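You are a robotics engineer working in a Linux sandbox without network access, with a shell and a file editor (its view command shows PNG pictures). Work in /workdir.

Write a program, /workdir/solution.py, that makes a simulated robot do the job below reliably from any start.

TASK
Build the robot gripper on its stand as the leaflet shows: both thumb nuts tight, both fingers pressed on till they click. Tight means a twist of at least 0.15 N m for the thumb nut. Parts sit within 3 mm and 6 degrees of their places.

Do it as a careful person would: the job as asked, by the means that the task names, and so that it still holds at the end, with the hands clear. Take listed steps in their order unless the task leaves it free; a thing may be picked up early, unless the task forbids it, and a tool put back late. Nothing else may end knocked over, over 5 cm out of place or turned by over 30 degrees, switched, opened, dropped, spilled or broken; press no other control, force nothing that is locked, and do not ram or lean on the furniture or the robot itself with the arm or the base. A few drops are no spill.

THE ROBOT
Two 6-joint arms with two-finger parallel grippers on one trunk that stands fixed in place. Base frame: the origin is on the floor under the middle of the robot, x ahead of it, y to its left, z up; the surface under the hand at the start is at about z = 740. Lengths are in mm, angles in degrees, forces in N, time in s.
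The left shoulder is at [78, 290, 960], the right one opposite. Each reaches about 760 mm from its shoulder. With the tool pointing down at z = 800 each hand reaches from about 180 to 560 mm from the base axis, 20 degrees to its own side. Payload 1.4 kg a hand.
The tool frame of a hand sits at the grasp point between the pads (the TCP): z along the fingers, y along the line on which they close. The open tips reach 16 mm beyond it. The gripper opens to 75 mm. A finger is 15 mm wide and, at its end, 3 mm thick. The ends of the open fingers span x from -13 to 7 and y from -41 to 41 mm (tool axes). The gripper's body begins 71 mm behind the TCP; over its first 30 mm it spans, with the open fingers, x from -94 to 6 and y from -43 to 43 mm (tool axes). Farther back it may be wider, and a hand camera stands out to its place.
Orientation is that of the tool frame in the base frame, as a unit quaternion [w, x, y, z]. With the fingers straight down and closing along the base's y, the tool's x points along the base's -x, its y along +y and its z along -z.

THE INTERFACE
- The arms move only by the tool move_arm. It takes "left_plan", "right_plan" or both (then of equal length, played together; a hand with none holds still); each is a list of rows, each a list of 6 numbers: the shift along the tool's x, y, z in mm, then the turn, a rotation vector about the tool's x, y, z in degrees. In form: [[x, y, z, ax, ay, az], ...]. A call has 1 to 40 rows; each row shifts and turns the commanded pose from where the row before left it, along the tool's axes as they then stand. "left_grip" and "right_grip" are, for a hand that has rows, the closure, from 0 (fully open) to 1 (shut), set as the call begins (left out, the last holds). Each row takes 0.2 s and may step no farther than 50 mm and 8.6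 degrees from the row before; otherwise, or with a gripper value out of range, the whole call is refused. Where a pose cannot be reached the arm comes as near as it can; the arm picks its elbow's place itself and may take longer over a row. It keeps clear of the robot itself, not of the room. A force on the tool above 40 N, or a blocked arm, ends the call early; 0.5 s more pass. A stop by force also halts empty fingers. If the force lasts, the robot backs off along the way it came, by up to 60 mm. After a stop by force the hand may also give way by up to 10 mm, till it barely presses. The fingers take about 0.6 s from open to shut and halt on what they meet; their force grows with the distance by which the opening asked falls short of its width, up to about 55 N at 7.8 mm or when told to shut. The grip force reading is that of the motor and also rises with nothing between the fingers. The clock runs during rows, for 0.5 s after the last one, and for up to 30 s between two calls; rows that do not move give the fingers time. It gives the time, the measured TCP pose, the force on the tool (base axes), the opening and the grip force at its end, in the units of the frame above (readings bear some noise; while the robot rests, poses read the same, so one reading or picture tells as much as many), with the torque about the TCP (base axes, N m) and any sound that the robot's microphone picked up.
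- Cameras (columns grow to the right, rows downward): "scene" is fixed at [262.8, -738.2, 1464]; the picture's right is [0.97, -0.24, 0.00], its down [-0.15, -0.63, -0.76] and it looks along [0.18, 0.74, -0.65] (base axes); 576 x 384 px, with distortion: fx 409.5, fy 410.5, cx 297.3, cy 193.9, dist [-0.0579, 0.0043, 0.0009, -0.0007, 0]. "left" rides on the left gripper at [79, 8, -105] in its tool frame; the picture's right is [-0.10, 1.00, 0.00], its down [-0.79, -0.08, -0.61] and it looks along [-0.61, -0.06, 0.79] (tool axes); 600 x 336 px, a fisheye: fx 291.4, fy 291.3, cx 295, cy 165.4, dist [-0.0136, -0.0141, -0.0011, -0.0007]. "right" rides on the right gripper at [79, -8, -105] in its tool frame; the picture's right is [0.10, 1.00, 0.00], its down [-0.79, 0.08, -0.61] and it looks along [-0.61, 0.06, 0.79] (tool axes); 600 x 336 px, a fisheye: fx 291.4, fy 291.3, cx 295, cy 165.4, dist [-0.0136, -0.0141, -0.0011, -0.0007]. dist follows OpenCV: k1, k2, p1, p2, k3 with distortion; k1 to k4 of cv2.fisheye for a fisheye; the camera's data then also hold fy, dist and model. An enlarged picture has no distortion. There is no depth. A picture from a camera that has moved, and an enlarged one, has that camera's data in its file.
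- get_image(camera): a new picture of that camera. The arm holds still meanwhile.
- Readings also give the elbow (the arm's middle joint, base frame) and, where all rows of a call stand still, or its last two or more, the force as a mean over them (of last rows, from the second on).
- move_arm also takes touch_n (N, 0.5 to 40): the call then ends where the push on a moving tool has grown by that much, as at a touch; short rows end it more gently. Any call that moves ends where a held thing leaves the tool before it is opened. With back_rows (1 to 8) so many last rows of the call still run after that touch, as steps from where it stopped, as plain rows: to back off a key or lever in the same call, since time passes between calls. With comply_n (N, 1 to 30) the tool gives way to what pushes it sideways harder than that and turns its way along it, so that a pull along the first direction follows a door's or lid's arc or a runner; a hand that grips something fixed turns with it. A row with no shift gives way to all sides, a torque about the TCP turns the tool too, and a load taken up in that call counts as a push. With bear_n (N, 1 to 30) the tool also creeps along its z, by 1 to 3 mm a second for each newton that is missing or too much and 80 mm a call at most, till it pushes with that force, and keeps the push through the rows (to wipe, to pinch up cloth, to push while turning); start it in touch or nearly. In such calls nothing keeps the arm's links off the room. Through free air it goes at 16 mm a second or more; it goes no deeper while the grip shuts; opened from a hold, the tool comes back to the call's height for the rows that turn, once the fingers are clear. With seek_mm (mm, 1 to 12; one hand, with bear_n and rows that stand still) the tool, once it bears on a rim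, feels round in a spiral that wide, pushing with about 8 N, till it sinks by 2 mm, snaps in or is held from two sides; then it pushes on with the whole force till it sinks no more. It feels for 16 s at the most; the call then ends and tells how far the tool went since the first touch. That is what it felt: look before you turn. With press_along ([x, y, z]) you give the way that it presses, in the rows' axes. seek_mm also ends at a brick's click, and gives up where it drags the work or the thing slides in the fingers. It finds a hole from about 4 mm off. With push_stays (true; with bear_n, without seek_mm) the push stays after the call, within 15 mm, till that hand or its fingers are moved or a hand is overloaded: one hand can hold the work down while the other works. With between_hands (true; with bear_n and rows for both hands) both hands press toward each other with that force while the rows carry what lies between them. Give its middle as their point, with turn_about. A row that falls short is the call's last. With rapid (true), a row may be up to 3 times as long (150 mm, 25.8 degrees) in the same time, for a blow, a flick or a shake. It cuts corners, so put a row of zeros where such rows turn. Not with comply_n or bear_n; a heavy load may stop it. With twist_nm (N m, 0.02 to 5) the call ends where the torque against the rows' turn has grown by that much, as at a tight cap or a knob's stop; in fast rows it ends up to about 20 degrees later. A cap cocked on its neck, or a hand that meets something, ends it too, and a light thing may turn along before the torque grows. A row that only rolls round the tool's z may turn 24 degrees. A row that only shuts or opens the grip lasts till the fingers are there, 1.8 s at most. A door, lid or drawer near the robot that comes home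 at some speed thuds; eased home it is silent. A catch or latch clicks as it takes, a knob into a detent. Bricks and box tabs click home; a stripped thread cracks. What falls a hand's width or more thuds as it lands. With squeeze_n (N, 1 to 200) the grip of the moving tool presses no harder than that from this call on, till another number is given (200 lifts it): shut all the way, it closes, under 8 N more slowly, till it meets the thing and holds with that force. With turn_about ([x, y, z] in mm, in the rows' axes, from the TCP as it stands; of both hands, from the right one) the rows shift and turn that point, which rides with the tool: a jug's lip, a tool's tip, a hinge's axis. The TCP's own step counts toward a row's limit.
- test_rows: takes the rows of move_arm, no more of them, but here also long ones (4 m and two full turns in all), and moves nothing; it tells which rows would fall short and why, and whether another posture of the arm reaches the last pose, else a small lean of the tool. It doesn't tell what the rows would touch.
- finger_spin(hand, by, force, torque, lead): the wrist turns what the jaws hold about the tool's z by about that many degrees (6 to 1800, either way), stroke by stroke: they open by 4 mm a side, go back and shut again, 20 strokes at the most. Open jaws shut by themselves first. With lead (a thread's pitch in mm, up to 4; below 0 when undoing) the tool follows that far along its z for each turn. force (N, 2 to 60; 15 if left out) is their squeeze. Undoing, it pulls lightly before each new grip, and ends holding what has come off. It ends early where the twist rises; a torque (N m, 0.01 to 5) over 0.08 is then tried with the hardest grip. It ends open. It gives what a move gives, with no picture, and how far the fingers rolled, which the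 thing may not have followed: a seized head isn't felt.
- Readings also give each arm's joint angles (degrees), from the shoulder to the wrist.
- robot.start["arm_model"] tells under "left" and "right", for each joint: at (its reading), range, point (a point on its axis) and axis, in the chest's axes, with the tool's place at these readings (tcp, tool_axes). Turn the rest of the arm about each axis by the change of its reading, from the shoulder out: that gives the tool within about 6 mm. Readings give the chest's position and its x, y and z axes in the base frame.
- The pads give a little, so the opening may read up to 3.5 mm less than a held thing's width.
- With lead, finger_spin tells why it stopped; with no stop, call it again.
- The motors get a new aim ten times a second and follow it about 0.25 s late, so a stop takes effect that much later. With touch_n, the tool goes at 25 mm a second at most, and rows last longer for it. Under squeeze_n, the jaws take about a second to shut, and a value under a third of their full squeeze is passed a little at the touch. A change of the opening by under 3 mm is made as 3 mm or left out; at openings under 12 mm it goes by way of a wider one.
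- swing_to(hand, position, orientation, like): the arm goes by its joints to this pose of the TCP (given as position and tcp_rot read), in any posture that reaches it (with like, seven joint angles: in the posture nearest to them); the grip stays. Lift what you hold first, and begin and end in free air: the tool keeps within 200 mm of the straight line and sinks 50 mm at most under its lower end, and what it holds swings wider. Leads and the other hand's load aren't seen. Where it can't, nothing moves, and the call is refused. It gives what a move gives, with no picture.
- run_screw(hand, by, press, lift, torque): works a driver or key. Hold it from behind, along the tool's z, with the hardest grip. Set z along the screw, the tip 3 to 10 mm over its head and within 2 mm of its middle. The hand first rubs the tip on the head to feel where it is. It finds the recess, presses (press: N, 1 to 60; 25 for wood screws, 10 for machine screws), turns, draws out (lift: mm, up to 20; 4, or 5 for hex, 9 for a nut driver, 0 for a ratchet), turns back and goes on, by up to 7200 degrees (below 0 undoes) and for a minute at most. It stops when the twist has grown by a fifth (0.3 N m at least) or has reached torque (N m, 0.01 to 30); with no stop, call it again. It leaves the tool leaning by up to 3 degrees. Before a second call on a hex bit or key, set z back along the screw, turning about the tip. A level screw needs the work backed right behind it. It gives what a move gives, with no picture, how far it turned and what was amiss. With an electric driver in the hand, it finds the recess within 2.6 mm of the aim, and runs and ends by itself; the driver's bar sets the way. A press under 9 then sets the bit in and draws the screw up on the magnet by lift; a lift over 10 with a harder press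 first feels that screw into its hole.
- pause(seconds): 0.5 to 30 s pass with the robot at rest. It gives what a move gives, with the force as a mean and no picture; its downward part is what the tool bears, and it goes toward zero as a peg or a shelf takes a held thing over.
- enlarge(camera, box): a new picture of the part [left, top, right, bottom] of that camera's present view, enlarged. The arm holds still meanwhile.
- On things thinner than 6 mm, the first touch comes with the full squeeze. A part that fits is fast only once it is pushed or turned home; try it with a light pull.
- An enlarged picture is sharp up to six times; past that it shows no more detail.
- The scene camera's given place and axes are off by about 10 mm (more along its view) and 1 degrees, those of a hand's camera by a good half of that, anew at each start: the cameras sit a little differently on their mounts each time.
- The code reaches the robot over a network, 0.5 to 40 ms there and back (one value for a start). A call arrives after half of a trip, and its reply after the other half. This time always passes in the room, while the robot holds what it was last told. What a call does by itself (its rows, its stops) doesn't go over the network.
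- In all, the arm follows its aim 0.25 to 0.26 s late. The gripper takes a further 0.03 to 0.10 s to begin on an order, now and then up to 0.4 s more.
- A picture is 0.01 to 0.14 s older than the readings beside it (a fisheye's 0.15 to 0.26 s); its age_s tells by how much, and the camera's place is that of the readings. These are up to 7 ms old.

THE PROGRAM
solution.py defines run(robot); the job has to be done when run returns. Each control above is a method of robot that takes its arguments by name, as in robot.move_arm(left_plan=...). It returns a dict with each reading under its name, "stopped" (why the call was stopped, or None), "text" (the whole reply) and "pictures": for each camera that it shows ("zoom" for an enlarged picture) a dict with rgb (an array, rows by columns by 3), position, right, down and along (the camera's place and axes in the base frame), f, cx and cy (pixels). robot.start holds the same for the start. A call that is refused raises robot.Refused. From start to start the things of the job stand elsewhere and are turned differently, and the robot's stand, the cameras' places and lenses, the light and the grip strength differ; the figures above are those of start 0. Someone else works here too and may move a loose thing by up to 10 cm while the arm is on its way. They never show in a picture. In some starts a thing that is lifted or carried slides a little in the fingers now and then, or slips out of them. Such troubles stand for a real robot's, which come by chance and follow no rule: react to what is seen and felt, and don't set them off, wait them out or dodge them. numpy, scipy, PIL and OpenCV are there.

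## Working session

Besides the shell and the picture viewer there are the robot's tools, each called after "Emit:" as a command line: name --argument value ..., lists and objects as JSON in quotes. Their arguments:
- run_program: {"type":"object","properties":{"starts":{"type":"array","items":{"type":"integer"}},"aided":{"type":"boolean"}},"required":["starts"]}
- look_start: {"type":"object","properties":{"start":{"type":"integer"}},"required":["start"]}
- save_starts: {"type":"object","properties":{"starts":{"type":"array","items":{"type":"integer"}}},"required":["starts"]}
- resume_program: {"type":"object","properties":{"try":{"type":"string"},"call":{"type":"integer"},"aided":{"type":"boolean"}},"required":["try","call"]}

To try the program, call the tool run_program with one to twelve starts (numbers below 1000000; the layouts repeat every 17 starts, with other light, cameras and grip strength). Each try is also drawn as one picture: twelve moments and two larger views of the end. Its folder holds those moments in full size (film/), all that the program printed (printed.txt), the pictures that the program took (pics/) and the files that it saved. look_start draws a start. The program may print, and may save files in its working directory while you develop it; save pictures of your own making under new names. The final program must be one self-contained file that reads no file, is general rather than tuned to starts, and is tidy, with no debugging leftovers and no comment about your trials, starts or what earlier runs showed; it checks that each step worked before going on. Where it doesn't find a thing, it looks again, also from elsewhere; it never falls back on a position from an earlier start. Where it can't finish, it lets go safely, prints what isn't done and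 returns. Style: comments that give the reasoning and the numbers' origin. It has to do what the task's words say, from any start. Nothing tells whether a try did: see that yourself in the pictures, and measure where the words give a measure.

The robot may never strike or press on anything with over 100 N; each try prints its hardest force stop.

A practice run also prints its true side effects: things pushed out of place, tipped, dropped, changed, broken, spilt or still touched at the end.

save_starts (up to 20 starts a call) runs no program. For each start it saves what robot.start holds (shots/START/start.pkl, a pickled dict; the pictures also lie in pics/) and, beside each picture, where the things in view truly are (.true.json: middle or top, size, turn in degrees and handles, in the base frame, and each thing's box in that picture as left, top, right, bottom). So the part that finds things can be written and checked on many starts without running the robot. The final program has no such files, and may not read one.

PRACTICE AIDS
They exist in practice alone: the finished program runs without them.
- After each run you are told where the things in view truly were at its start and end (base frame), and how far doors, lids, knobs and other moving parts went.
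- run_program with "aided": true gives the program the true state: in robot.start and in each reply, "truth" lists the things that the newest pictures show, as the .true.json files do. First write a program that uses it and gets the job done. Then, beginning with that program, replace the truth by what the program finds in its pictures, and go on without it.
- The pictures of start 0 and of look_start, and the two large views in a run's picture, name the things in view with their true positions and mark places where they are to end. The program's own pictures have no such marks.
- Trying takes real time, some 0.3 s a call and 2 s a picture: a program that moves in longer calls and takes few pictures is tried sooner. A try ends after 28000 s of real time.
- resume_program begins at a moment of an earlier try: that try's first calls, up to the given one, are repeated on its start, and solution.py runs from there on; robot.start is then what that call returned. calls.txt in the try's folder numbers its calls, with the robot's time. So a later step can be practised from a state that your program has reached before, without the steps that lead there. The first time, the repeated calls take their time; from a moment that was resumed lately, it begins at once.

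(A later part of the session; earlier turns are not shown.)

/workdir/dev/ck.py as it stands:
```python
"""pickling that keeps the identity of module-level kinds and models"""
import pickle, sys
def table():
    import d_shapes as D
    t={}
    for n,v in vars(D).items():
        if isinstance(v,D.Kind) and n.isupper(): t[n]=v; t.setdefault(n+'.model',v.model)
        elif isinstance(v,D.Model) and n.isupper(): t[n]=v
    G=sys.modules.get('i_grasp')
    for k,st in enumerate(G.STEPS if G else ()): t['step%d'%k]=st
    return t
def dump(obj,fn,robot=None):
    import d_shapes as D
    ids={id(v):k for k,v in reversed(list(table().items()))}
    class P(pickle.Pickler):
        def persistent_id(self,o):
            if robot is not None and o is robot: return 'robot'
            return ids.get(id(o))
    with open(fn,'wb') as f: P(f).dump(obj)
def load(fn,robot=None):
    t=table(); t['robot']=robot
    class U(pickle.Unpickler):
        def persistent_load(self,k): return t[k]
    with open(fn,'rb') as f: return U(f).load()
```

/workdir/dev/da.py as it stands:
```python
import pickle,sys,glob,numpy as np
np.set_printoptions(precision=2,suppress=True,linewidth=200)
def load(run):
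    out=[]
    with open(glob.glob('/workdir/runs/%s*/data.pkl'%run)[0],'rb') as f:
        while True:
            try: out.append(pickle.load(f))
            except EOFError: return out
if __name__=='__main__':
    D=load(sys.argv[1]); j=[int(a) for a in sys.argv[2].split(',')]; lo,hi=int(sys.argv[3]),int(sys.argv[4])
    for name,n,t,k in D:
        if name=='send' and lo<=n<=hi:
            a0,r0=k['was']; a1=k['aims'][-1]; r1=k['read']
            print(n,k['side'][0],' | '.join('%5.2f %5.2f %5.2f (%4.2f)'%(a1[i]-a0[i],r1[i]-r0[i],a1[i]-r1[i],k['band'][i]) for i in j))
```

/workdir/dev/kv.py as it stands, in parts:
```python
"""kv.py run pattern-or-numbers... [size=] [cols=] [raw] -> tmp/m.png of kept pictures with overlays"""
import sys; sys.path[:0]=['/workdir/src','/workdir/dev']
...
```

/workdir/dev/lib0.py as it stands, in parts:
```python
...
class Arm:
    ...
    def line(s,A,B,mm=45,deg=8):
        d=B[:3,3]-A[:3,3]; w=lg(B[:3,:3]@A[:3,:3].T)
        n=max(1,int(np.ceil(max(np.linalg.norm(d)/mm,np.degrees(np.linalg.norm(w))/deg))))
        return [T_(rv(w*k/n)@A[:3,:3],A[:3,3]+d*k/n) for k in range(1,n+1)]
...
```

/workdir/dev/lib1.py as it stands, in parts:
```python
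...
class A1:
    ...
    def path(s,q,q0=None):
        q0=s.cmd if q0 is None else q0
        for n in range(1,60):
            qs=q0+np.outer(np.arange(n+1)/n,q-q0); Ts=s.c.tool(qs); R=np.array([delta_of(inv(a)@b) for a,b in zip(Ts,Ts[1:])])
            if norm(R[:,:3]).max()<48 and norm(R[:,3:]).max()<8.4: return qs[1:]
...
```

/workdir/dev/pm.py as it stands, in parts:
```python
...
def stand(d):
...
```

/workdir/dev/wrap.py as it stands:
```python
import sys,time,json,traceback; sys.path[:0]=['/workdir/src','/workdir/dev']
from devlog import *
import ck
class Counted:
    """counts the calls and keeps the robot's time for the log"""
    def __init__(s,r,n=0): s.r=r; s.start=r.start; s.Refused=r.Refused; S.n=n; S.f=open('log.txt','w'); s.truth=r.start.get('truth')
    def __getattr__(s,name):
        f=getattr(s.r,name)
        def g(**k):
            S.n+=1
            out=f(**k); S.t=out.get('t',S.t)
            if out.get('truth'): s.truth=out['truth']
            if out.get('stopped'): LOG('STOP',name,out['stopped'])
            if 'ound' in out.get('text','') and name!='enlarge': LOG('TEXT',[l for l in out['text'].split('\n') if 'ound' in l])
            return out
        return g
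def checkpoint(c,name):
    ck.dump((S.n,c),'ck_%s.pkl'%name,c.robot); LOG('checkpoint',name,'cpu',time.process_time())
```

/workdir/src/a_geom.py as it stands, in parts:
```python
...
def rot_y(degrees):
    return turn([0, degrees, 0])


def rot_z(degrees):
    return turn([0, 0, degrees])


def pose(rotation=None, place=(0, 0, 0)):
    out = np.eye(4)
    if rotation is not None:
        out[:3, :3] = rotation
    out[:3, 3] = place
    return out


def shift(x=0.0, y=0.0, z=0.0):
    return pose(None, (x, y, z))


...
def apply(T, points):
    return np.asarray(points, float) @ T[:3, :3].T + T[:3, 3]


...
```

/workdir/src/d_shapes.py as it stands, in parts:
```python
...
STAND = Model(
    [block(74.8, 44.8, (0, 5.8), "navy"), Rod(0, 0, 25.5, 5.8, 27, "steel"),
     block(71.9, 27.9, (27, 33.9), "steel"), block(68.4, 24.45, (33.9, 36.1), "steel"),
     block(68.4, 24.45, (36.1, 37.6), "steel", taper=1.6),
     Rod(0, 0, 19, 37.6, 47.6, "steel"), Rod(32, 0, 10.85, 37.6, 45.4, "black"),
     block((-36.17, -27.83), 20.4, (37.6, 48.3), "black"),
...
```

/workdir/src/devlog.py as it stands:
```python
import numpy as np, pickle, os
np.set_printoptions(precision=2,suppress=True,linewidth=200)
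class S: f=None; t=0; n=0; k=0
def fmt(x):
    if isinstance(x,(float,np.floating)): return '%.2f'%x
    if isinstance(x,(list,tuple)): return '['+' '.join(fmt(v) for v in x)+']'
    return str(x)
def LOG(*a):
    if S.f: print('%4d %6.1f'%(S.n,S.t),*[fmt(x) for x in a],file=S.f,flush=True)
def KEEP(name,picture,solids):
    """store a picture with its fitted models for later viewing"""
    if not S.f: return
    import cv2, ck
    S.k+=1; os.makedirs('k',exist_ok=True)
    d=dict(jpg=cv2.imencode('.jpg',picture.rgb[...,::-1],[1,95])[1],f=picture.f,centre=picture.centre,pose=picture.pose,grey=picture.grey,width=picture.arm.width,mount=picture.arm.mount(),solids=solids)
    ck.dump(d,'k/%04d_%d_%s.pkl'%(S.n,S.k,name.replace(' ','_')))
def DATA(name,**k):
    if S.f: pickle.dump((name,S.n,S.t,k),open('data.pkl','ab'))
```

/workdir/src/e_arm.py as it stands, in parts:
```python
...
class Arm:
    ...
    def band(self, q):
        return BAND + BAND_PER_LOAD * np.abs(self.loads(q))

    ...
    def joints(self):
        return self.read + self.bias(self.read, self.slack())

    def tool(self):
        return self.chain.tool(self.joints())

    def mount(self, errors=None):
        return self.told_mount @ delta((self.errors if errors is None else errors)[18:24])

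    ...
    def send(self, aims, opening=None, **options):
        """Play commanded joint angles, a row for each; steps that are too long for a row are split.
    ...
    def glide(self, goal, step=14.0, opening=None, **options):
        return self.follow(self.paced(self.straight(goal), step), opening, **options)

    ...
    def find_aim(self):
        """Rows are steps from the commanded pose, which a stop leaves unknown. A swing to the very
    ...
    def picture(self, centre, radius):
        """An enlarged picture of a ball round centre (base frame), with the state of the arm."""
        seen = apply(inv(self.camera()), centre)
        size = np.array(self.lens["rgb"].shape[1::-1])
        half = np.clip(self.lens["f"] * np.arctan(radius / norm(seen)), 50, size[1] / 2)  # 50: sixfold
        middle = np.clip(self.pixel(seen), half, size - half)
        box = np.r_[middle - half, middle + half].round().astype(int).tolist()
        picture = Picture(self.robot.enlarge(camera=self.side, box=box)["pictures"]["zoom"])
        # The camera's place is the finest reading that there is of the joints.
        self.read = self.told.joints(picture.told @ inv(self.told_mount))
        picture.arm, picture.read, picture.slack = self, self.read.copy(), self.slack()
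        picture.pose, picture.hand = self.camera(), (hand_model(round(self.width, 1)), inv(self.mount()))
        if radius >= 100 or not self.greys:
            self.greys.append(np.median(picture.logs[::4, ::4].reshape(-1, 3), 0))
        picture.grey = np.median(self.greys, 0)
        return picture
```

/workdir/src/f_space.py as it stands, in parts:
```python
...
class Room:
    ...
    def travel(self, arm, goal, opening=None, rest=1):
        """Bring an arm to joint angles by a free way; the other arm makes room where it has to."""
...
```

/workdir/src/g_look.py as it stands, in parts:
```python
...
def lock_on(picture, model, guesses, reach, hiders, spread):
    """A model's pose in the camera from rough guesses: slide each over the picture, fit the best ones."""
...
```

Emit:
resume_program --try "016_start25" --call 67

```text
start 25: the program ran to its end; ended at 216 s after 67 calls; force stops 0; side effects: none; picture: runs/020_start25/film.png
truly, at the start (base frame, mm): gear motor middle [534.0, -172.0, 769.0], turned -170.0 degrees; driver board middle [439.0, 147.0, 764.0], turned -88.0 degrees; capacitor middle [504.0, -28.0, 755.0], turned -115.0 degrees; gripper shell middle [441.0, 347.0, 763.0], turned -47.0 degrees; guide deck middle [308.0, 395.0, 748.0], turned -96.0 degrees; brass pinion middle [536.0, 126.0, 750.0], turned 58.0 degrees; slotted cover middle [602.0, -343.0, 761.0], turned -121.0 degrees; toothed rack middle [203.0, 375.0, 757.0], turned 107.0 degrees; finger pad middle [210.0, -438.0, 753.0], turned -43.0 degrees; toothed rack middle [386.0, 102.0, 757.0], turned -90.0 degrees; finger pad middle [427.0, -443.0, 753.0], turned 40.0 degrees; camera mast middle [441.0, 97.0, 776.0], turned -88.0 degrees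; wrist camera middle [276.0, -363.0, 752.0], turned 160.0 degrees; thumb nut middle [266.0, -202.0, 749.0], turned -112.0 degrees; gripper finger middle [241.0, 4.0, 748.0], turned 53.0 degrees; thumb nut middle [444.0, -137.0, 749.0], turned -41.0 degrees
truly, at the end (base frame, mm): gear motor middle [534.0, -172.0, 769.0], turned -170.0 degrees; driver board middle [439.0, 147.0, 764.0], turned -88.0 degrees; capacitor middle [504.0, -28.0, 755.0], turned -115.0 degrees; gripper shell middle [441.0, 347.0, 763.0], turned -47.0 degrees; guide deck middle [308.0, 395.0, 748.0], turned -96.0 degrees; brass pinion middle [536.0, 126.0, 750.0], turned 58.0 degrees; slotted cover middle [602.0, -343.0, 761.0], turned -121.0 degrees; toothed rack middle [203.0, 375.0, 757.0], turned 107.0 degrees; finger pad middle [210.0, -438.0, 753.0], turned -43.0 degrees; toothed rack middle [386.0, 102.0, 757.0], turned -90.0 degrees; finger pad middle [427.0, -443.0, 753.0], turned 40.0 degrees; camera mast middle [441.0, 97.0, 776.0], turned -88.0 degrees; wrist camera middle [276.0, -363.0, 752.0], turned 160.0 degrees; thumb nut middle [266.0, -202.0, 749.0], turned -112.0 degrees; gripper finger middle [241.0, 4.0, 748.0], turned 53.0 degrees; thumb nut middle [444.0, -137.0, 749.0], turned -41.0 degrees
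```

```bash
cd /workdir && cut -c13-200 runs/020_start25/log.txt | sed 's/  */ /g' | head -17;  python - <<'E'
import sys; sys.path[:0]=['dev']
from da import *
D=[k for n,_,_,k in load('020') if n=='x' and k['tag']=='step']
print(np.array([k['read'][2] for k in D])); print(np.array([(k['aim']-k['read'])[2] for k in D])); print(np.array([-k['tau'][2]/1396 for k in D]))
E
```

```text
travel [ 0.35 1.26 -1.19 0.73 0.65 -0.47] [ 0.01 -0.8 -1.92 -12.36 0.48 -0.33]
glide [-0.19 0.9 1.03 -0.86 0.43 -0.63] [-0.03 0.69 0.28 -1.55 0.34 -0.41]
 j6 [-0.17 0.91 0.13 -0.37 0.53 -0.55] [-0.06 0.14 -0.32 -3.75 0.65 -0.5 ]
glide [ 0.4 -1.62 -0.89 0.45 -0.57 0.42] [ 0.44 -0.7 -0.37 0.97 -1.94 0.84]
 j6 [ 0.31 -1.53 -0.9 0.44 -0.47 -0.28] [ 0.21 -0.51 0.04 3.41 -0.97 0.22]
glide [-0.26 1.66 -1.6 0.58 0.32 -0.87] [ -0.13 -0.95 -2.01 -12.77 0.88 -0.42]
 j6 [-0.26 1.25 -0.92 0.28 0.32 -0.77] [ -0.2 -0.91 -1.94 -12.31 0.98 -0.3 ]
glide [-0.44 1.53 -1.36 -0.35 -0.96 -0.74] [ -0.38 -1.2 -2.09 -12.69 0.76 -0.71]
 j6 [-0.23 1.23 -0.77 -0.36 -0.46 -0.67] [ 0.02 -0.92 -1.91 -12.49 -0.19 -0.43]
glide [-0.3 -1.37 0.36 0.61 0.7 -0.64] [-0.17 0.29 1.44 11.37 0.83 -0.34]
 j6 [-0.2 -1.35 0.18 0.22 0.5 -0.64] [-0.41 0.01 0.57 5.27 1.76 -0.71]
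glide [ 0.36 -1.63 0.46 -0.69 -0.47 0.77] [ 0.26 0.38 1.49 10.74 -1.09 0.3 ]
 j6 [ 0.19 -1.43 0.25 -0.39 -0.37 -0.23] [-0.02 0.53 1.42 9.28 0.08 -0.09]
glide [-0.17 -1.33 0.01 -0.18 0.45 -0.7 ] [ 0.03 0.7 1.74 10.77 0.53 -0.4 ]
 j6 [-0.09 -1.33 0.02 -0.27 0.44 -0.71] [ 0.04 0.11 0.63 4.85 0.18 -0.18]
glide [ 0.26 -1.55 -0.86 0.38 -0.53 0.59] [ 0.12 -0.62 -0.32 0.74 -0.73 0.43]
 j6 [ 0.24 -1.53 -0.84 0.38 -0.43 -0.31] [-0.2 -0.48 -0. 2.88 0.5 -0.38]
[66.32 66.3  66.39 66.31 66.41 66.89 66.89 67.29 67.3  67.69 67.7  68.09 68.08 68.28 68.49 68.89 68.9  69.1  69.32 69.9  69.9  69.9  70.42 70.48 70.5  70.5  70.5  70.4  70.42 70.4  70.39 70.39 69.5
 69.5  69.21 69.11 69.09 69.08 69.   68.09 68.09 67.91 67.87 67.29 67.27 67.19 66.61 66.61 66.61 66.49]
[-0.56 -0.34 -0.23  0.05  0.15 -0.13  0.07 -0.13  0.06 -0.14  0.06 -0.13  0.08  0.08  0.07 -0.13  0.06  0.06  0.04 -0.35 -0.14  0.06 -0.26 -0.12  0.06 -0.14 -0.34 -0.44 -0.66 -0.84 -1.03 -1.23 -0.54
 -0.74 -0.65 -0.75 -0.93 -1.12 -1.24 -0.53 -0.73 -0.75 -0.92 -0.53 -0.71 -0.83 -0.45 -0.65 -0.85 -0.93]
[-0.68  0.36  1.32  0.4   1.75  1.05  1.02  0.59  1.68  0.98  1.28  1.12  1.71  0.62  1.53  1.16  1.52  0.86  1.09  1.03  0.41  1.3   0.57  0.96  1.69  1.6   0.4  -0.08 -0.14 -0.6  -0.   -0.42 -0.62
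 -0.81 -0.49 -0.11 -0.69  0.02 -0.38 -0.92 -0.66 -0.59 -0.58 -0.02 -0.22 -0.77 -0.19  0.19 -0.49 -0.84]
```

```bash
cd /workdir && cat > dev/exp1.py <<'E'
from wrap import *
from j_work import *
def run(robot):
    r=Counted(robot); S.n,c=ck.load('/workdir/runs/016_start25/ck_found.pkl',r); c.__class__=Fitter
    for a in c.arms: a.fixed=False; a.span=0
    rng=np.random.default_rng(0)
    a=c.arms[1]
    def show(tag): LOG(tag,a.aim-a.read)
    T=pose(rot_z(30)@rot_y(170),(420,-80,900))
    c.travel(a,a.chain.joints(T),30,rest=2); show('travel')
    for k in range(6):
        a.glide(shift(*rng.uniform(-15,15,3))@T,12,rest=3); show('glide '); 
        a.send([a.aim+[0,0,0,0,0,0.03*s] for s in (1,0,1,0,1,0)]); show(' tiny ')
        a.send([a.aim+[0,0,0,0,0,0.5*s] for s in (1,0,1,0,1,0)]); show(' small')
        a.send([a.aim+[0,0,0,0,0,2]]+[a.aim]*3); show(' j6   ')
    mid=np.array([0,0,-0.5,0.1,0,0])
    for j in (0,1,2,3,4,5):
        for width in (1,2):
            for k in range(24):
                a0=a.read+mid; d=np.zeros(6); d[j]=(-1)**(k//3)*rng.uniform(0.8,2.6 if width==1 else 2.0)*a.band(a.read)[j]; was=a.read.copy()
                a.send([a0]+[a0+d]*width+[a0]); DATA('p',j=j,width=width,d=d[j],moved=a.read-was)
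E
```

```text
(no output)
```

Emit:
resume_program --try "016_start25" --call 67

```text
start 25: the program ran to its end; ended at 530 s after 313 calls; force stops 0; side effects: none; picture: runs/021_start25/film.png
truly, at the start (base frame, mm): gear motor middle [534.0, -172.0, 769.0], turned -170.0 degrees; driver board middle [439.0, 147.0, 764.0], turned -88.0 degrees; capacitor middle [504.0, -28.0, 755.0], turned -115.0 degrees; gripper shell middle [441.0, 347.0, 763.0], turned -47.0 degrees; guide deck middle [308.0, 395.0, 748.0], turned -96.0 degrees; brass pinion middle [536.0, 126.0, 750.0], turned 58.0 degrees; slotted cover middle [602.0, -343.0, 761.0], turned -121.0 degrees; toothed rack middle [203.0, 375.0, 757.0], turned 107.0 degrees; finger pad middle [210.0, -438.0, 753.0], turned -43.0 degrees; toothed rack middle [386.0, 102.0, 757.0], turned -90.0 degrees; finger pad middle [427.0, -443.0, 753.0], turned 40.0 degrees; camera mast middle [441.0, 97.0, 776.0], turned -88.0 degrees; wrist camera middle [276.0, -363.0, 752.0], turned 160.0 degrees; thumb nut middle [266.0, -202.0, 749.0], turned -112.0 degrees; gripper finger middle [241.0, 4.0, 748.0], turned 53.0 degrees; thumb nut middle [444.0, -137.0, 749.0], turned -41.0 degrees
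truly, at the end (base frame, mm): gear motor middle [534.0, -172.0, 769.0], turned -170.0 degrees; driver board middle [439.0, 147.0, 764.0], turned -88.0 degrees; capacitor middle [504.0, -28.0, 755.0], turned -115.0 degrees; gripper shell middle [441.0, 347.0, 763.0], turned -47.0 degrees; guide deck middle [308.0, 395.0, 748.0], turned -96.0 degrees; brass pinion middle [536.0, 126.0, 750.0], turned 58.0 degrees; slotted cover middle [602.0, -343.0, 761.0], turned -121.0 degrees; toothed rack middle [203.0, 375.0, 757.0], turned 107.0 degrees; finger pad middle [210.0, -438.0, 753.0], turned -43.0 degrees; toothed rack middle [386.0, 102.0, 757.0], turned -90.0 degrees; finger pad middle [427.0, -443.0, 753.0], turned 40.0 degrees; camera mast middle [441.0, 97.0, 776.0], turned -88.0 degrees; wrist camera middle [276.0, -363.0, 752.0], turned 160.0 degrees; thumb nut middle [266.0, -202.0, 749.0], turned -112.0 degrees; gripper finger middle [241.0, 4.0, 748.0], turned 53.0 degrees; thumb nut middle [444.0, -137.0, 749.0], turned -41.0 degrees
```

```bash
cd /workdir && cut -c13-200 runs/021_start25/log.txt | sed 's/  */ /g' | head -25;  python - <<'E'
import sys; sys.path[:0]=['dev']
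from da import *
import cv2
D=[k for n,_,_,k in load('021') if n=='p']
im=np.full((600,1200,3),255,np.uint8)
for j in range(6):
    ox,oy=200+400*(j%3),150+300*(j//3)
    for g in range(-4,5): cv2.line(im,(ox+45*g,oy-140),(ox+45*g,oy+140),(0,0,0) if g==0 else (220,220,220))
    for g in range(-2,3): cv2.line(im,(ox-190,oy+g*60),(ox+190,oy+g*60),(0,0,0) if g==0 else (220,220,220))
    cv2.putText(im,'J%d'%(j+1),(ox-180,oy-120),0,0.6,(0,0,0))
    for k in D:
        if k['j']==j: cv2.circle(im,(int(ox+(45 if j==1 else 90)*k['d']),int(oy-120*k['moved'][j])),3,(0,0,255) if k['width']==1 else (255,0,0),-1)
    print(j,np.sqrt(np.mean([k['moved']**2 for k in D if k['j']==j],0)))
cv2.imwrite('tmp/m.png',im)
E
```

```text
travel [ 0.31 1.14 -0.91 0.61 0.52 -0.73]
glide [-0.06 0.94 0.95 -0.91 -0.4 -0.54]
 tiny [-0.05 0.94 0.65 -0.72 -0.4 -0.54]
 small [-0.05 0.96 0.57 -0.7 -0.4 -0.54]
 j6 [-0.06 0.94 0.05 -0.21 -0.39 -0.54]
glide [ 0.4 -1.35 -1.25 0.79 0.71 0.54]
 tiny [ 0.38 -1.37 -1.17 0.77 0.71 0.56]
 small [ 0.37 -1.35 -0.86 0.58 0.7 0.56]
 j6 [ 0.3 -1.36 -0.77 0.28 0.59 -0.36]
glide [-0.16 1.32 -1.27 -0.54 -0.42 -0.64]
 tiny [-0.1 1.32 -1.27 -0.53 -0.41 -0.63]
 small [-0.09 1.33 -1.26 -0.53 -0.41 -0.64]
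 j6 [-0.16 1.21 -0.89 -0.25 -0.42 -0.63]
glide [-0.23 1.36 -1.19 -0.62 0.44 -0.53]
 tiny [-0.23 1.34 -1.12 -0.64 0.44 -0.53]
 small [-0.22 1.33 -1.13 -0.56 0.44 -0.53]
 j6 [-0.2 1.23 -0.93 -0.56 0.43 -0.54]
glide [-0.33 -1.45 0.32 0.81 -0.69 -0.52]
 tiny [-0.32 -1.38 0.3 0.8 -0.69 -0.52]
 small [-0.25 -1.35 0.22 0.72 -0.57 -0.53]
 j6 [-0.26 -1.36 0.23 0.52 -0.56 -0.51]
glide [ 0.25 -1.54 0.53 -0.68 0.44 0.49]
 tiny [ 0.25 -1.48 0.5 -0.69 0.44 0.49]
 small [ 0.25 -1.46 0.41 -0.6 0.44 0.49]
 j6 [ 0.27 -1.46 0.32 -0.39 0.5 -0.33]
0 [0.08 0.02 0.02 0.01 0.02 0.01]
1 [0.05 0.54 0.04 0.06 0.05 0.01]
2 [0.04 0.03 0.39 0.15 0.03 0.01]
3 [0.04 0.02 0.09 0.39 0.05 0.02]
4 [0.04 0.01 0.04 0.08 0.2  0.03]
5 [0.04 0.01 0.07 0.1  0.01 0.13]
```

View /workdir/tmp/m.png

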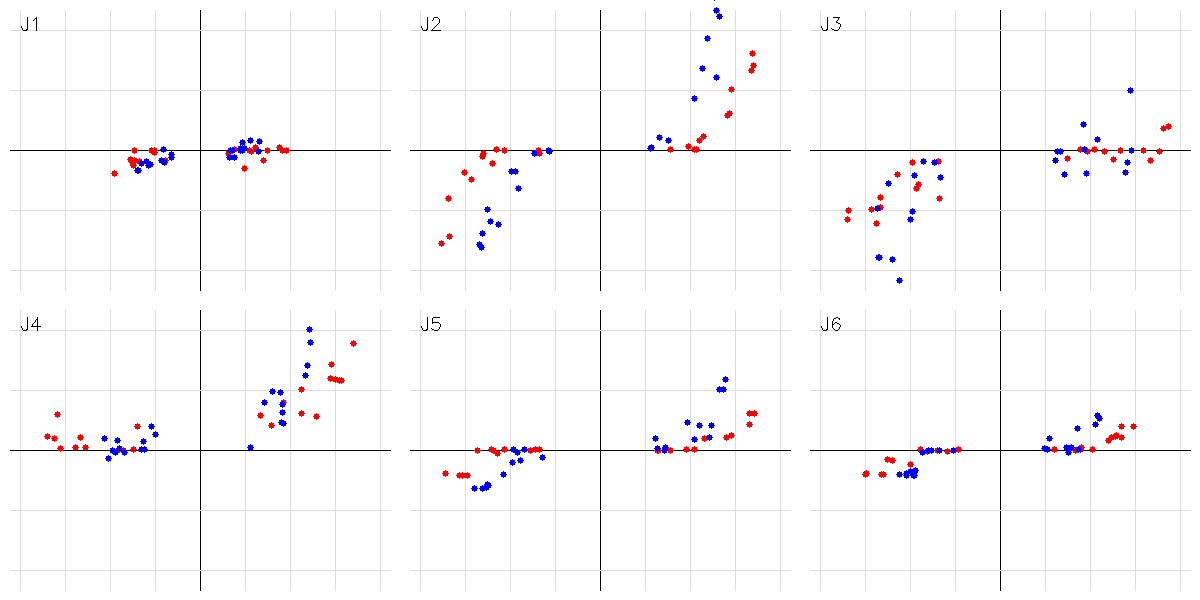

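```bash
cd /workdir && cat > dev/exp1.py <<'E'
from wrap import *
from j_work import *
def run(robot):
    r=Counted(robot); S.n,c=ck.load('/workdir/runs/016_start25/ck_found.pkl',r); c.__class__=Fitter
    for a in c.arms: a.fixed=False; a.span=0
    rng=np.random.default_rng(0)
    a=c.arms[1]
    def probe(tag):
        b=a.band(a.read); aim=a.aim.copy(); out=[]
        for ph in (1,-1):
            a.send([aim+b*s*g*ph for g in np.linspace(2,0.4,6) for s in (1,1,-1,-1)]+[aim]); out.append(a.aim-a.read)
        LOG(tag,np.mean(out,0),(out[0]-out[1])/2)
    T=pose(rot_z(30)@rot_y(170),(420,-80,900))
    c.travel(a,a.chain.joints(T),30,rest=2); probe('first'); a.find_aim(); probe('swung'); aim=a.aim.copy()
    for n in range(3):
        for k in range(20):
            d=np.zeros(6); d[k%6]=rng.uniform(-1.5,1.5); a.send([aim,aim+d,aim])
        probe('pulses')
    a.find_aim(); probe('swung'); aim=a.aim.copy()
    for k in range(1,9):
        a.send([aim+k*np.array([1,-1,1.3,-1,1,1])]*2); probe('moved')
    a.find_aim(); probe('swung')
E
```

```text
(no output)
```

Emit:
resume_program --try "016_start25" --call 67

```text
start 25: the program ran to its end; ended at 399 s after 102 calls; force stops 0; side effects: none; picture: runs/022_start25/film.png
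truly, at the start (base frame, mm): gear motor middle [534.0, -172.0, 769.0], turned -170.0 degrees; driver board middle [439.0, 147.0, 764.0], turned -88.0 degrees; capacitor middle [504.0, -28.0, 755.0], turned -115.0 degrees; gripper shell middle [441.0, 347.0, 763.0], turned -47.0 degrees; guide deck middle [308.0, 395.0, 748.0], turned -96.0 degrees; brass pinion middle [536.0, 126.0, 750.0], turned 58.0 degrees; slotted cover middle [602.0, -343.0, 761.0], turned -121.0 degrees; toothed rack middle [203.0, 375.0, 757.0], turned 107.0 degrees; finger pad middle [210.0, -438.0, 753.0], turned -43.0 degrees; toothed rack middle [386.0, 102.0, 757.0], turned -90.0 degrees; finger pad middle [427.0, -443.0, 753.0], turned 40.0 degrees; camera mast middle [441.0, 97.0, 776.0], turned -88.0 degrees; wrist camera middle [276.0, -363.0, 752.0], turned 160.0 degrees; thumb nut middle [266.0, -202.0, 749.0], turned -112.0 degrees; gripper finger middle [241.0, 4.0, 748.0], turned 53.0 degrees; thumb nut middle [444.0, -137.0, 749.0], turned -41.0 degrees
truly, at the end (base frame, mm): gear motor middle [534.0, -172.0, 769.0], turned -170.0 degrees; driver board middle [439.0, 147.0, 764.0], turned -88.0 degrees; capacitor middle [504.0, -28.0, 755.0], turned -115.0 degrees; gripper shell middle [441.0, 347.0, 763.0], turned -47.0 degrees; guide deck middle [308.0, 395.0, 748.0], turned -96.0 degrees; brass pinion middle [536.0, 126.0, 750.0], turned 58.0 degrees; slotted cover middle [602.0, -343.0, 761.0], turned -121.0 degrees; toothed rack middle [203.0, 375.0, 757.0], turned 107.0 degrees; toothed rack middle [386.0, 102.0, 757.0], turned -90.0 degrees; finger pad middle [427.0, -443.0, 753.0], turned 40.0 degrees; camera mast middle [441.0, 97.0, 776.0], turned -88.0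 degrees; wrist camera middle [276.0, -363.0, 752.0], turned 160.0 degrees; thumb nut middle [266.0, -202.0, 749.0], turned -112.0 degrees; gripper finger middle [241.0, 4.0, 748.0], turned 53.0 degrees; thumb nut middle [444.0, -137.0, 749.0], turned -41.0 degrees; gripper finger middle [368.0, -230.0, 748.0], turned -69.0 degrees
```

```bash
cd /workdir && cut -c13-200 runs/022_start25/log.txt | sed 's/  */ /g'
```

```text
first [ 0.03 -0.03 -0.19 -0.06 -0.03 0.02] [ 0.01 0.04 0.14 -0.05 0.14 0.06]
swung [-0.04 -0.06 -0.24 0.01 -0. 0. ] [ 0.05 -0.06 0.24 -0.1 0.09 -0. ]
pulses [-0.04 -0.08 -0.27 -0.05 -0.04 -0.1 ] [ 0.04 0.15 -0.04 0.06 0.06 -0. ]
pulses [-0.04 0.04 -0.55 0.05 0. -0.11] [-0.04 0.07 -0.02 -0.13 -0. -0.01]
pulses [-0.05 0.1 -0.69 0.21 0.07 -0.1 ] [0.05 0.21 0.21 0.11 0.15 0.1 ]
swung [ 0.01 -0.05 -0.15 -0.1 0.08 -0.06] [-0. -0.16 0.25 -0. 0.01 0.05]
moved [-0.05 -0.16 -0.42 -0.06 -0.05 0.01] [ 0.07 0.06 0.1 -0.05 0.04 -0.01]
moved [-0.02 -0.09 -0.24 0.11 0.02 -0.01] [ 0.03 0.09 0.24 -0.11 0.04 0.01]
moved [-0.04 -0.44 -0.04 -0.19 -0.12 -0.1 ] [ 0.05 0.23 -0.25 0.21 -0. 0.01]
moved [-0.1 -0.31 0.05 -0.1 -0.01 -0.14] [-0. 0.21 -0.04 0.1 0.08 -0.04]
moved [-0.07 -0.41 -0.01 -0.26 -0.02 -0.08] [ 0.05 0.29 -0.01 0.04 0. 0. ]
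moved [-0.1 -0.25 -0.05 -0.05 -0.01 -0.09] [ 0.01 0.07 0.16 -0.05 0. -0.01]
moved [-0.06 -0.1 -0.05 -0.24 -0.03 -0.08] [0.05 0.01 0.05 0.15 0.1 0. ]
moved [-0.1 -0.44 0.15 -0.26 -0.01 -0.14] [0.01 0.15 0.05 0.05 0.09 0.05]
swung [ 0.01 -0.05 -0.2 0.17 0.04 -0.05] [-0.09 0.25 0.1 0.15 0.04 0.04]
```

```bash
cd /workdir && python - <<'E'
p='src/e_arm.py'; s=open(p).read()
s=s.replace("""        # The camera's place is the finest reading that there is of the joints.
        self.read = self.told.joints(picture.told @ inv(self.told_mount))
""","")
open(p,'w').write(s)
E
cat > dev/exp1.py <<'E'
from wrap import *
from j_work import *
def run(robot):
    r=Counted(robot); S.n,c=ck.load('/workdir/runs/016_start25/ck_found.pkl',r); c.__class__=Fitter
    for a in c.arms: a.fixed=False; a.span=0
    a=c.arms[1]
    T=pose(rot_z(30)@rot_y(165),(385,-70,880))
    c.travel(a,a.chain.joints(T),75,rest=2); a.find_aim(); tgt=apply(c.stand.pose,[0,0,40.])
    st={'W':c.stand.pose}
    def see(j,tag):
        p=a.picture(tgt,70); q=a.read+a.errors[:6]; cam=a.chain.tool(q)@a.mount()
        T=inv(cam)@st['W']
        if j is None:
            T,res=lock_on(p,STAND,[T],60,[p.hand],[8]*3+[2]*3); st['W']=cam@T; st['r']=a.read.copy(); return
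        f=lambda v:[inv(a.chain.tool(q+v)@a.mount())@st['W']]
        sp=np.full(6,0.03); sp[j]=0.4
        res=fit([(p,STAND,[p.hand])],f,sp)
        return '%s(%.2f %.2f %.2f)'%(tag,(a.read-st['r'])[j],(a.aim-a.read)[j],res.values[j])
    for j in (0,1,2,3,4,5):
        a.find_aim(); see(None,''); e=np.eye(6)[j]; b=a.band(a.read)[j]
        for s in (1,-1,1,-1):
            out=[]
            a.send([a.read+s*e*(b+1.0)]*3); out.append(see(j,'mv'))
            a.send([a.read]*2); out.append(see(j,'ctr'))
            for k in range(3):
                a0=a.read.copy(); a.send([a0-s*e*(1.15*b+0.25)]*2+[a0-s*e*0.1]*2); out.append(see(j,'p'))
            LOG(j+1,s,*out)
E
```

```text
(no output)
```

Emit:
resume_program --try "016_start25" --call 67

```text
start 25: the program ran to its end; ended at 298 s after 254 calls; force stops 0; side effects: none; picture: runs/023_start25/film.png
truly, at the start (base frame, mm): gear motor middle [534.0, -172.0, 769.0], turned -170.0 degrees; driver board middle [439.0, 147.0, 764.0], turned -88.0 degrees; capacitor middle [504.0, -28.0, 755.0], turned -115.0 degrees; gripper shell middle [441.0, 347.0, 763.0], turned -47.0 degrees; guide deck middle [308.0, 395.0, 748.0], turned -96.0 degrees; brass pinion middle [536.0, 126.0, 750.0], turned 58.0 degrees; slotted cover middle [602.0, -343.0, 761.0], turned -121.0 degrees; toothed rack middle [203.0, 375.0, 757.0], turned 107.0 degrees; finger pad middle [210.0, -438.0, 753.0], turned -43.0 degrees; toothed rack middle [386.0, 102.0, 757.0], turned -90.0 degrees; finger pad middle [427.0, -443.0, 753.0], turned 40.0 degrees; camera mast middle [441.0, 97.0, 776.0], turned -88.0 degrees; wrist camera middle [276.0, -363.0, 752.0], turned 160.0 degrees; thumb nut middle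 [266.0, -202.0, 749.0], turned -112.0 degrees; gripper finger middle [241.0, 4.0, 748.0], turned 53.0 degrees; thumb nut middle [444.0, -137.0, 749.0], turned -41.0 degrees
truly, at the end (base frame, mm): gear motor middle [534.0, -172.0, 769.0], turned -170.0 degrees; driver board middle [439.0, 147.0, 764.0], turned -88.0 degrees; capacitor middle [504.0, -28.0, 755.0], turned -115.0 degrees; gripper shell middle [441.0, 347.0, 763.0], turned -47.0 degrees; guide deck middle [308.0, 395.0, 748.0], turned -96.0 degrees; brass pinion middle [536.0, 126.0, 750.0], turned 58.0 degrees; slotted cover middle [602.0, -343.0, 761.0], turned -121.0 degrees; toothed rack middle [203.0, 375.0, 757.0], turned 107.0 degrees; toothed rack middle [386.0, 102.0, 757.0], turned -90.0 degrees; finger pad middle [427.0, -443.0, 753.0], turned 40.0 degrees; camera mast middle [441.0, 97.0, 776.0], turned -88.0 degrees; wrist camera middle [276.0, -363.0, 752.0], turned 160.0 degrees; thumb nut middle [266.0, -202.0, 749.0], turned -112.0 degrees; gripper finger middle [241.0, 4.0, 748.0], turned 53.0 degrees; thumb nut middle [444.0, -137.0, 749.0], turned -41.0 degrees; gripper finger middle [368.0, -230.0, 748.0], turned -69.0 degrees
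```

```bash
cd /workdir && cut -c13-200 runs/023_start25/log.txt | sed 's/  */ /g'
```

```text
1 1 mv(1.10 0.27 -0.21) ctr(1.00 0.10 -0.11) p(0.81 0.08 -0.01) p(0.61 0.10 -0.03) p(0.49 0.02 -0.05)
1 -1 mv(-0.70 -0.18 0.12) ctr(-0.63 -0.07 0.06) p(-0.49 -0.04 -0.00) p(-0.40 0.01 -0.04) p(-0.29 -0.01 -0.04)
1 1 mv(0.90 0.18 -0.22) ctr(0.81 0.09 -0.12) p(0.68 0.03 -0.07) p(0.57 0.01 -0.07) p(0.40 0.07 -0.03)
1 -1 mv(-0.80 -0.17 0.13) ctr(-0.72 -0.07 0.06) p(-0.60 -0.03 0.01) p(-0.42 -0.08 -0.05) p(-0.31 -0.01 -0.05)
2 1 mv(1.01 1.24 -0.11) ctr(0.94 0.08 -0.03) p(0.92 -0.08 -0.00) p(0.90 -0.08 -0.02) p(0.90 -0.10 -0.05)
2 -1 mv(-0.10 -1.26 0.02) ctr(-0.09 -0.01 0.02) p(0.29 -0.28 -0.03) p(0.62 -0.22 0.00) p(1.00 -0.28 -0.05)
2 1 mv(2.20 1.06 -0.42) ctr(2.11 0.08 -0.06) p(2.03 -0.01 -0.02) p(2.02 -0.09 -0.04) p(2.01 -0.09 -0.04)
2 -1 mv(1.20 -1.45 0.03) ctr(1.23 -0.02 -0.00) p(1.60 -0.27 -0.09) p(1.99 -0.30 -0.07) p(2.40 -0.31 -0.06)
3 1 mv(1.32 0.42 0.01) ctr(1.33 -0.00 -0.01) p(1.32 -0.09 -0.03) p(1.31 -0.09 -0.00) p(1.30 -0.09 -0.01)
3 -1 mv(0.30 -0.74 0.04) ctr(0.31 -0.01 -0.01) p(0.49 -0.08 -0.00) p(0.62 -0.04 0.02) p(0.92 -0.19 0.04)
3 1 mv(2.30 0.36 -0.02) ctr(2.30 0.00 -0.01) p(2.30 -0.10 -0.01) p(2.20 -0.01 -0.00) p(2.20 -0.10 -0.01)
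3 -1 mv(1.39 -0.94 0.02) ctr(1.40 -0.00 0.00) p(1.90 -0.40 -0.02) p(2.41 -0.41 -0.00) p(3.00 -0.49 -0.01)
4 1 mv(0.89 0.78 -0.06) ctr(0.98 -0.09 -0.07) p(0.68 0.20 -0.04) p(0.29 0.29 -0.03) p(-0.12 0.31 -0.03)
4 -1 mv(-1.02 -0.76 0.04) ctr(-1.02 0.00 0.00) p(-0.61 -0.31 0.02) p(-0.21 -0.30 0.03) p(0.29 -0.40 -0.03)
4 1 mv(1.00 0.95 -0.04) ctr(1.09 -0.09 -0.07) p(0.60 0.39 0.01) p(0.29 0.21 -0.00) p(-0.11 0.29 -0.01)
4 -1 mv(-1.00 -0.77 0.05) ctr(-1.08 0.08 0.04) p(-0.61 -0.37 -0.00) p(-0.19 -0.32 0.03) p(0.19 -0.28 -0.01)
5 1 mv(0.90 0.80 -0.09) ctr(0.89 0.01 -0.05) p(0.58 0.21 -0.03) p(0.20 0.28 0.03) p(-0.11 0.21 0.01)
5 -1 mv(-1.11 -0.70 0.15) ctr(-1.10 -0.01 0.10) p(-0.81 -0.19 0.07) p(-0.49 -0.22 0.14) p(-0.10 -0.29 0.05)
5 1 mv(0.89 0.70 -0.14) ctr(0.80 0.10 0.01) p(0.60 0.10 -0.02) p(0.31 0.19 -0.04) p(-0.11 0.31 0.04)
5 -1 mv(-0.99 -0.82 0.19) ctr(-0.89 -0.10 0.03) p(-0.60 -0.19 0.12) p(-0.31 -0.19 0.11) p(0.00 -0.22 0.08)
6 1 mv(0.92 0.66 -0.04) ctr(0.91 0.01 -0.03) p(0.72 0.09 0.03) p(0.52 0.10 0.00) p(0.31 0.11 -0.05)
6 -1 mv(-0.68 -0.60 0.04) ctr(-0.67 -0.01 0.00) p(-0.40 -0.17 -0.01) p(-0.08 -0.22 -0.01) p(0.31 -0.29 -0.06)
6 1 mv(1.22 0.67 -0.06) ctr(1.21 0.00 -0.01) p(0.93 0.18 -0.05) p(0.60 0.23 0.00) p(0.31 0.19 0.00)
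6 -1 mv(-0.67 -0.60 0.07) ctr(-0.58 -0.08 -0.05) p(-0.29 -0.20 -0.03) p(-0.00 -0.19 -0.03) p(0.21 -0.11 -0.01)
```

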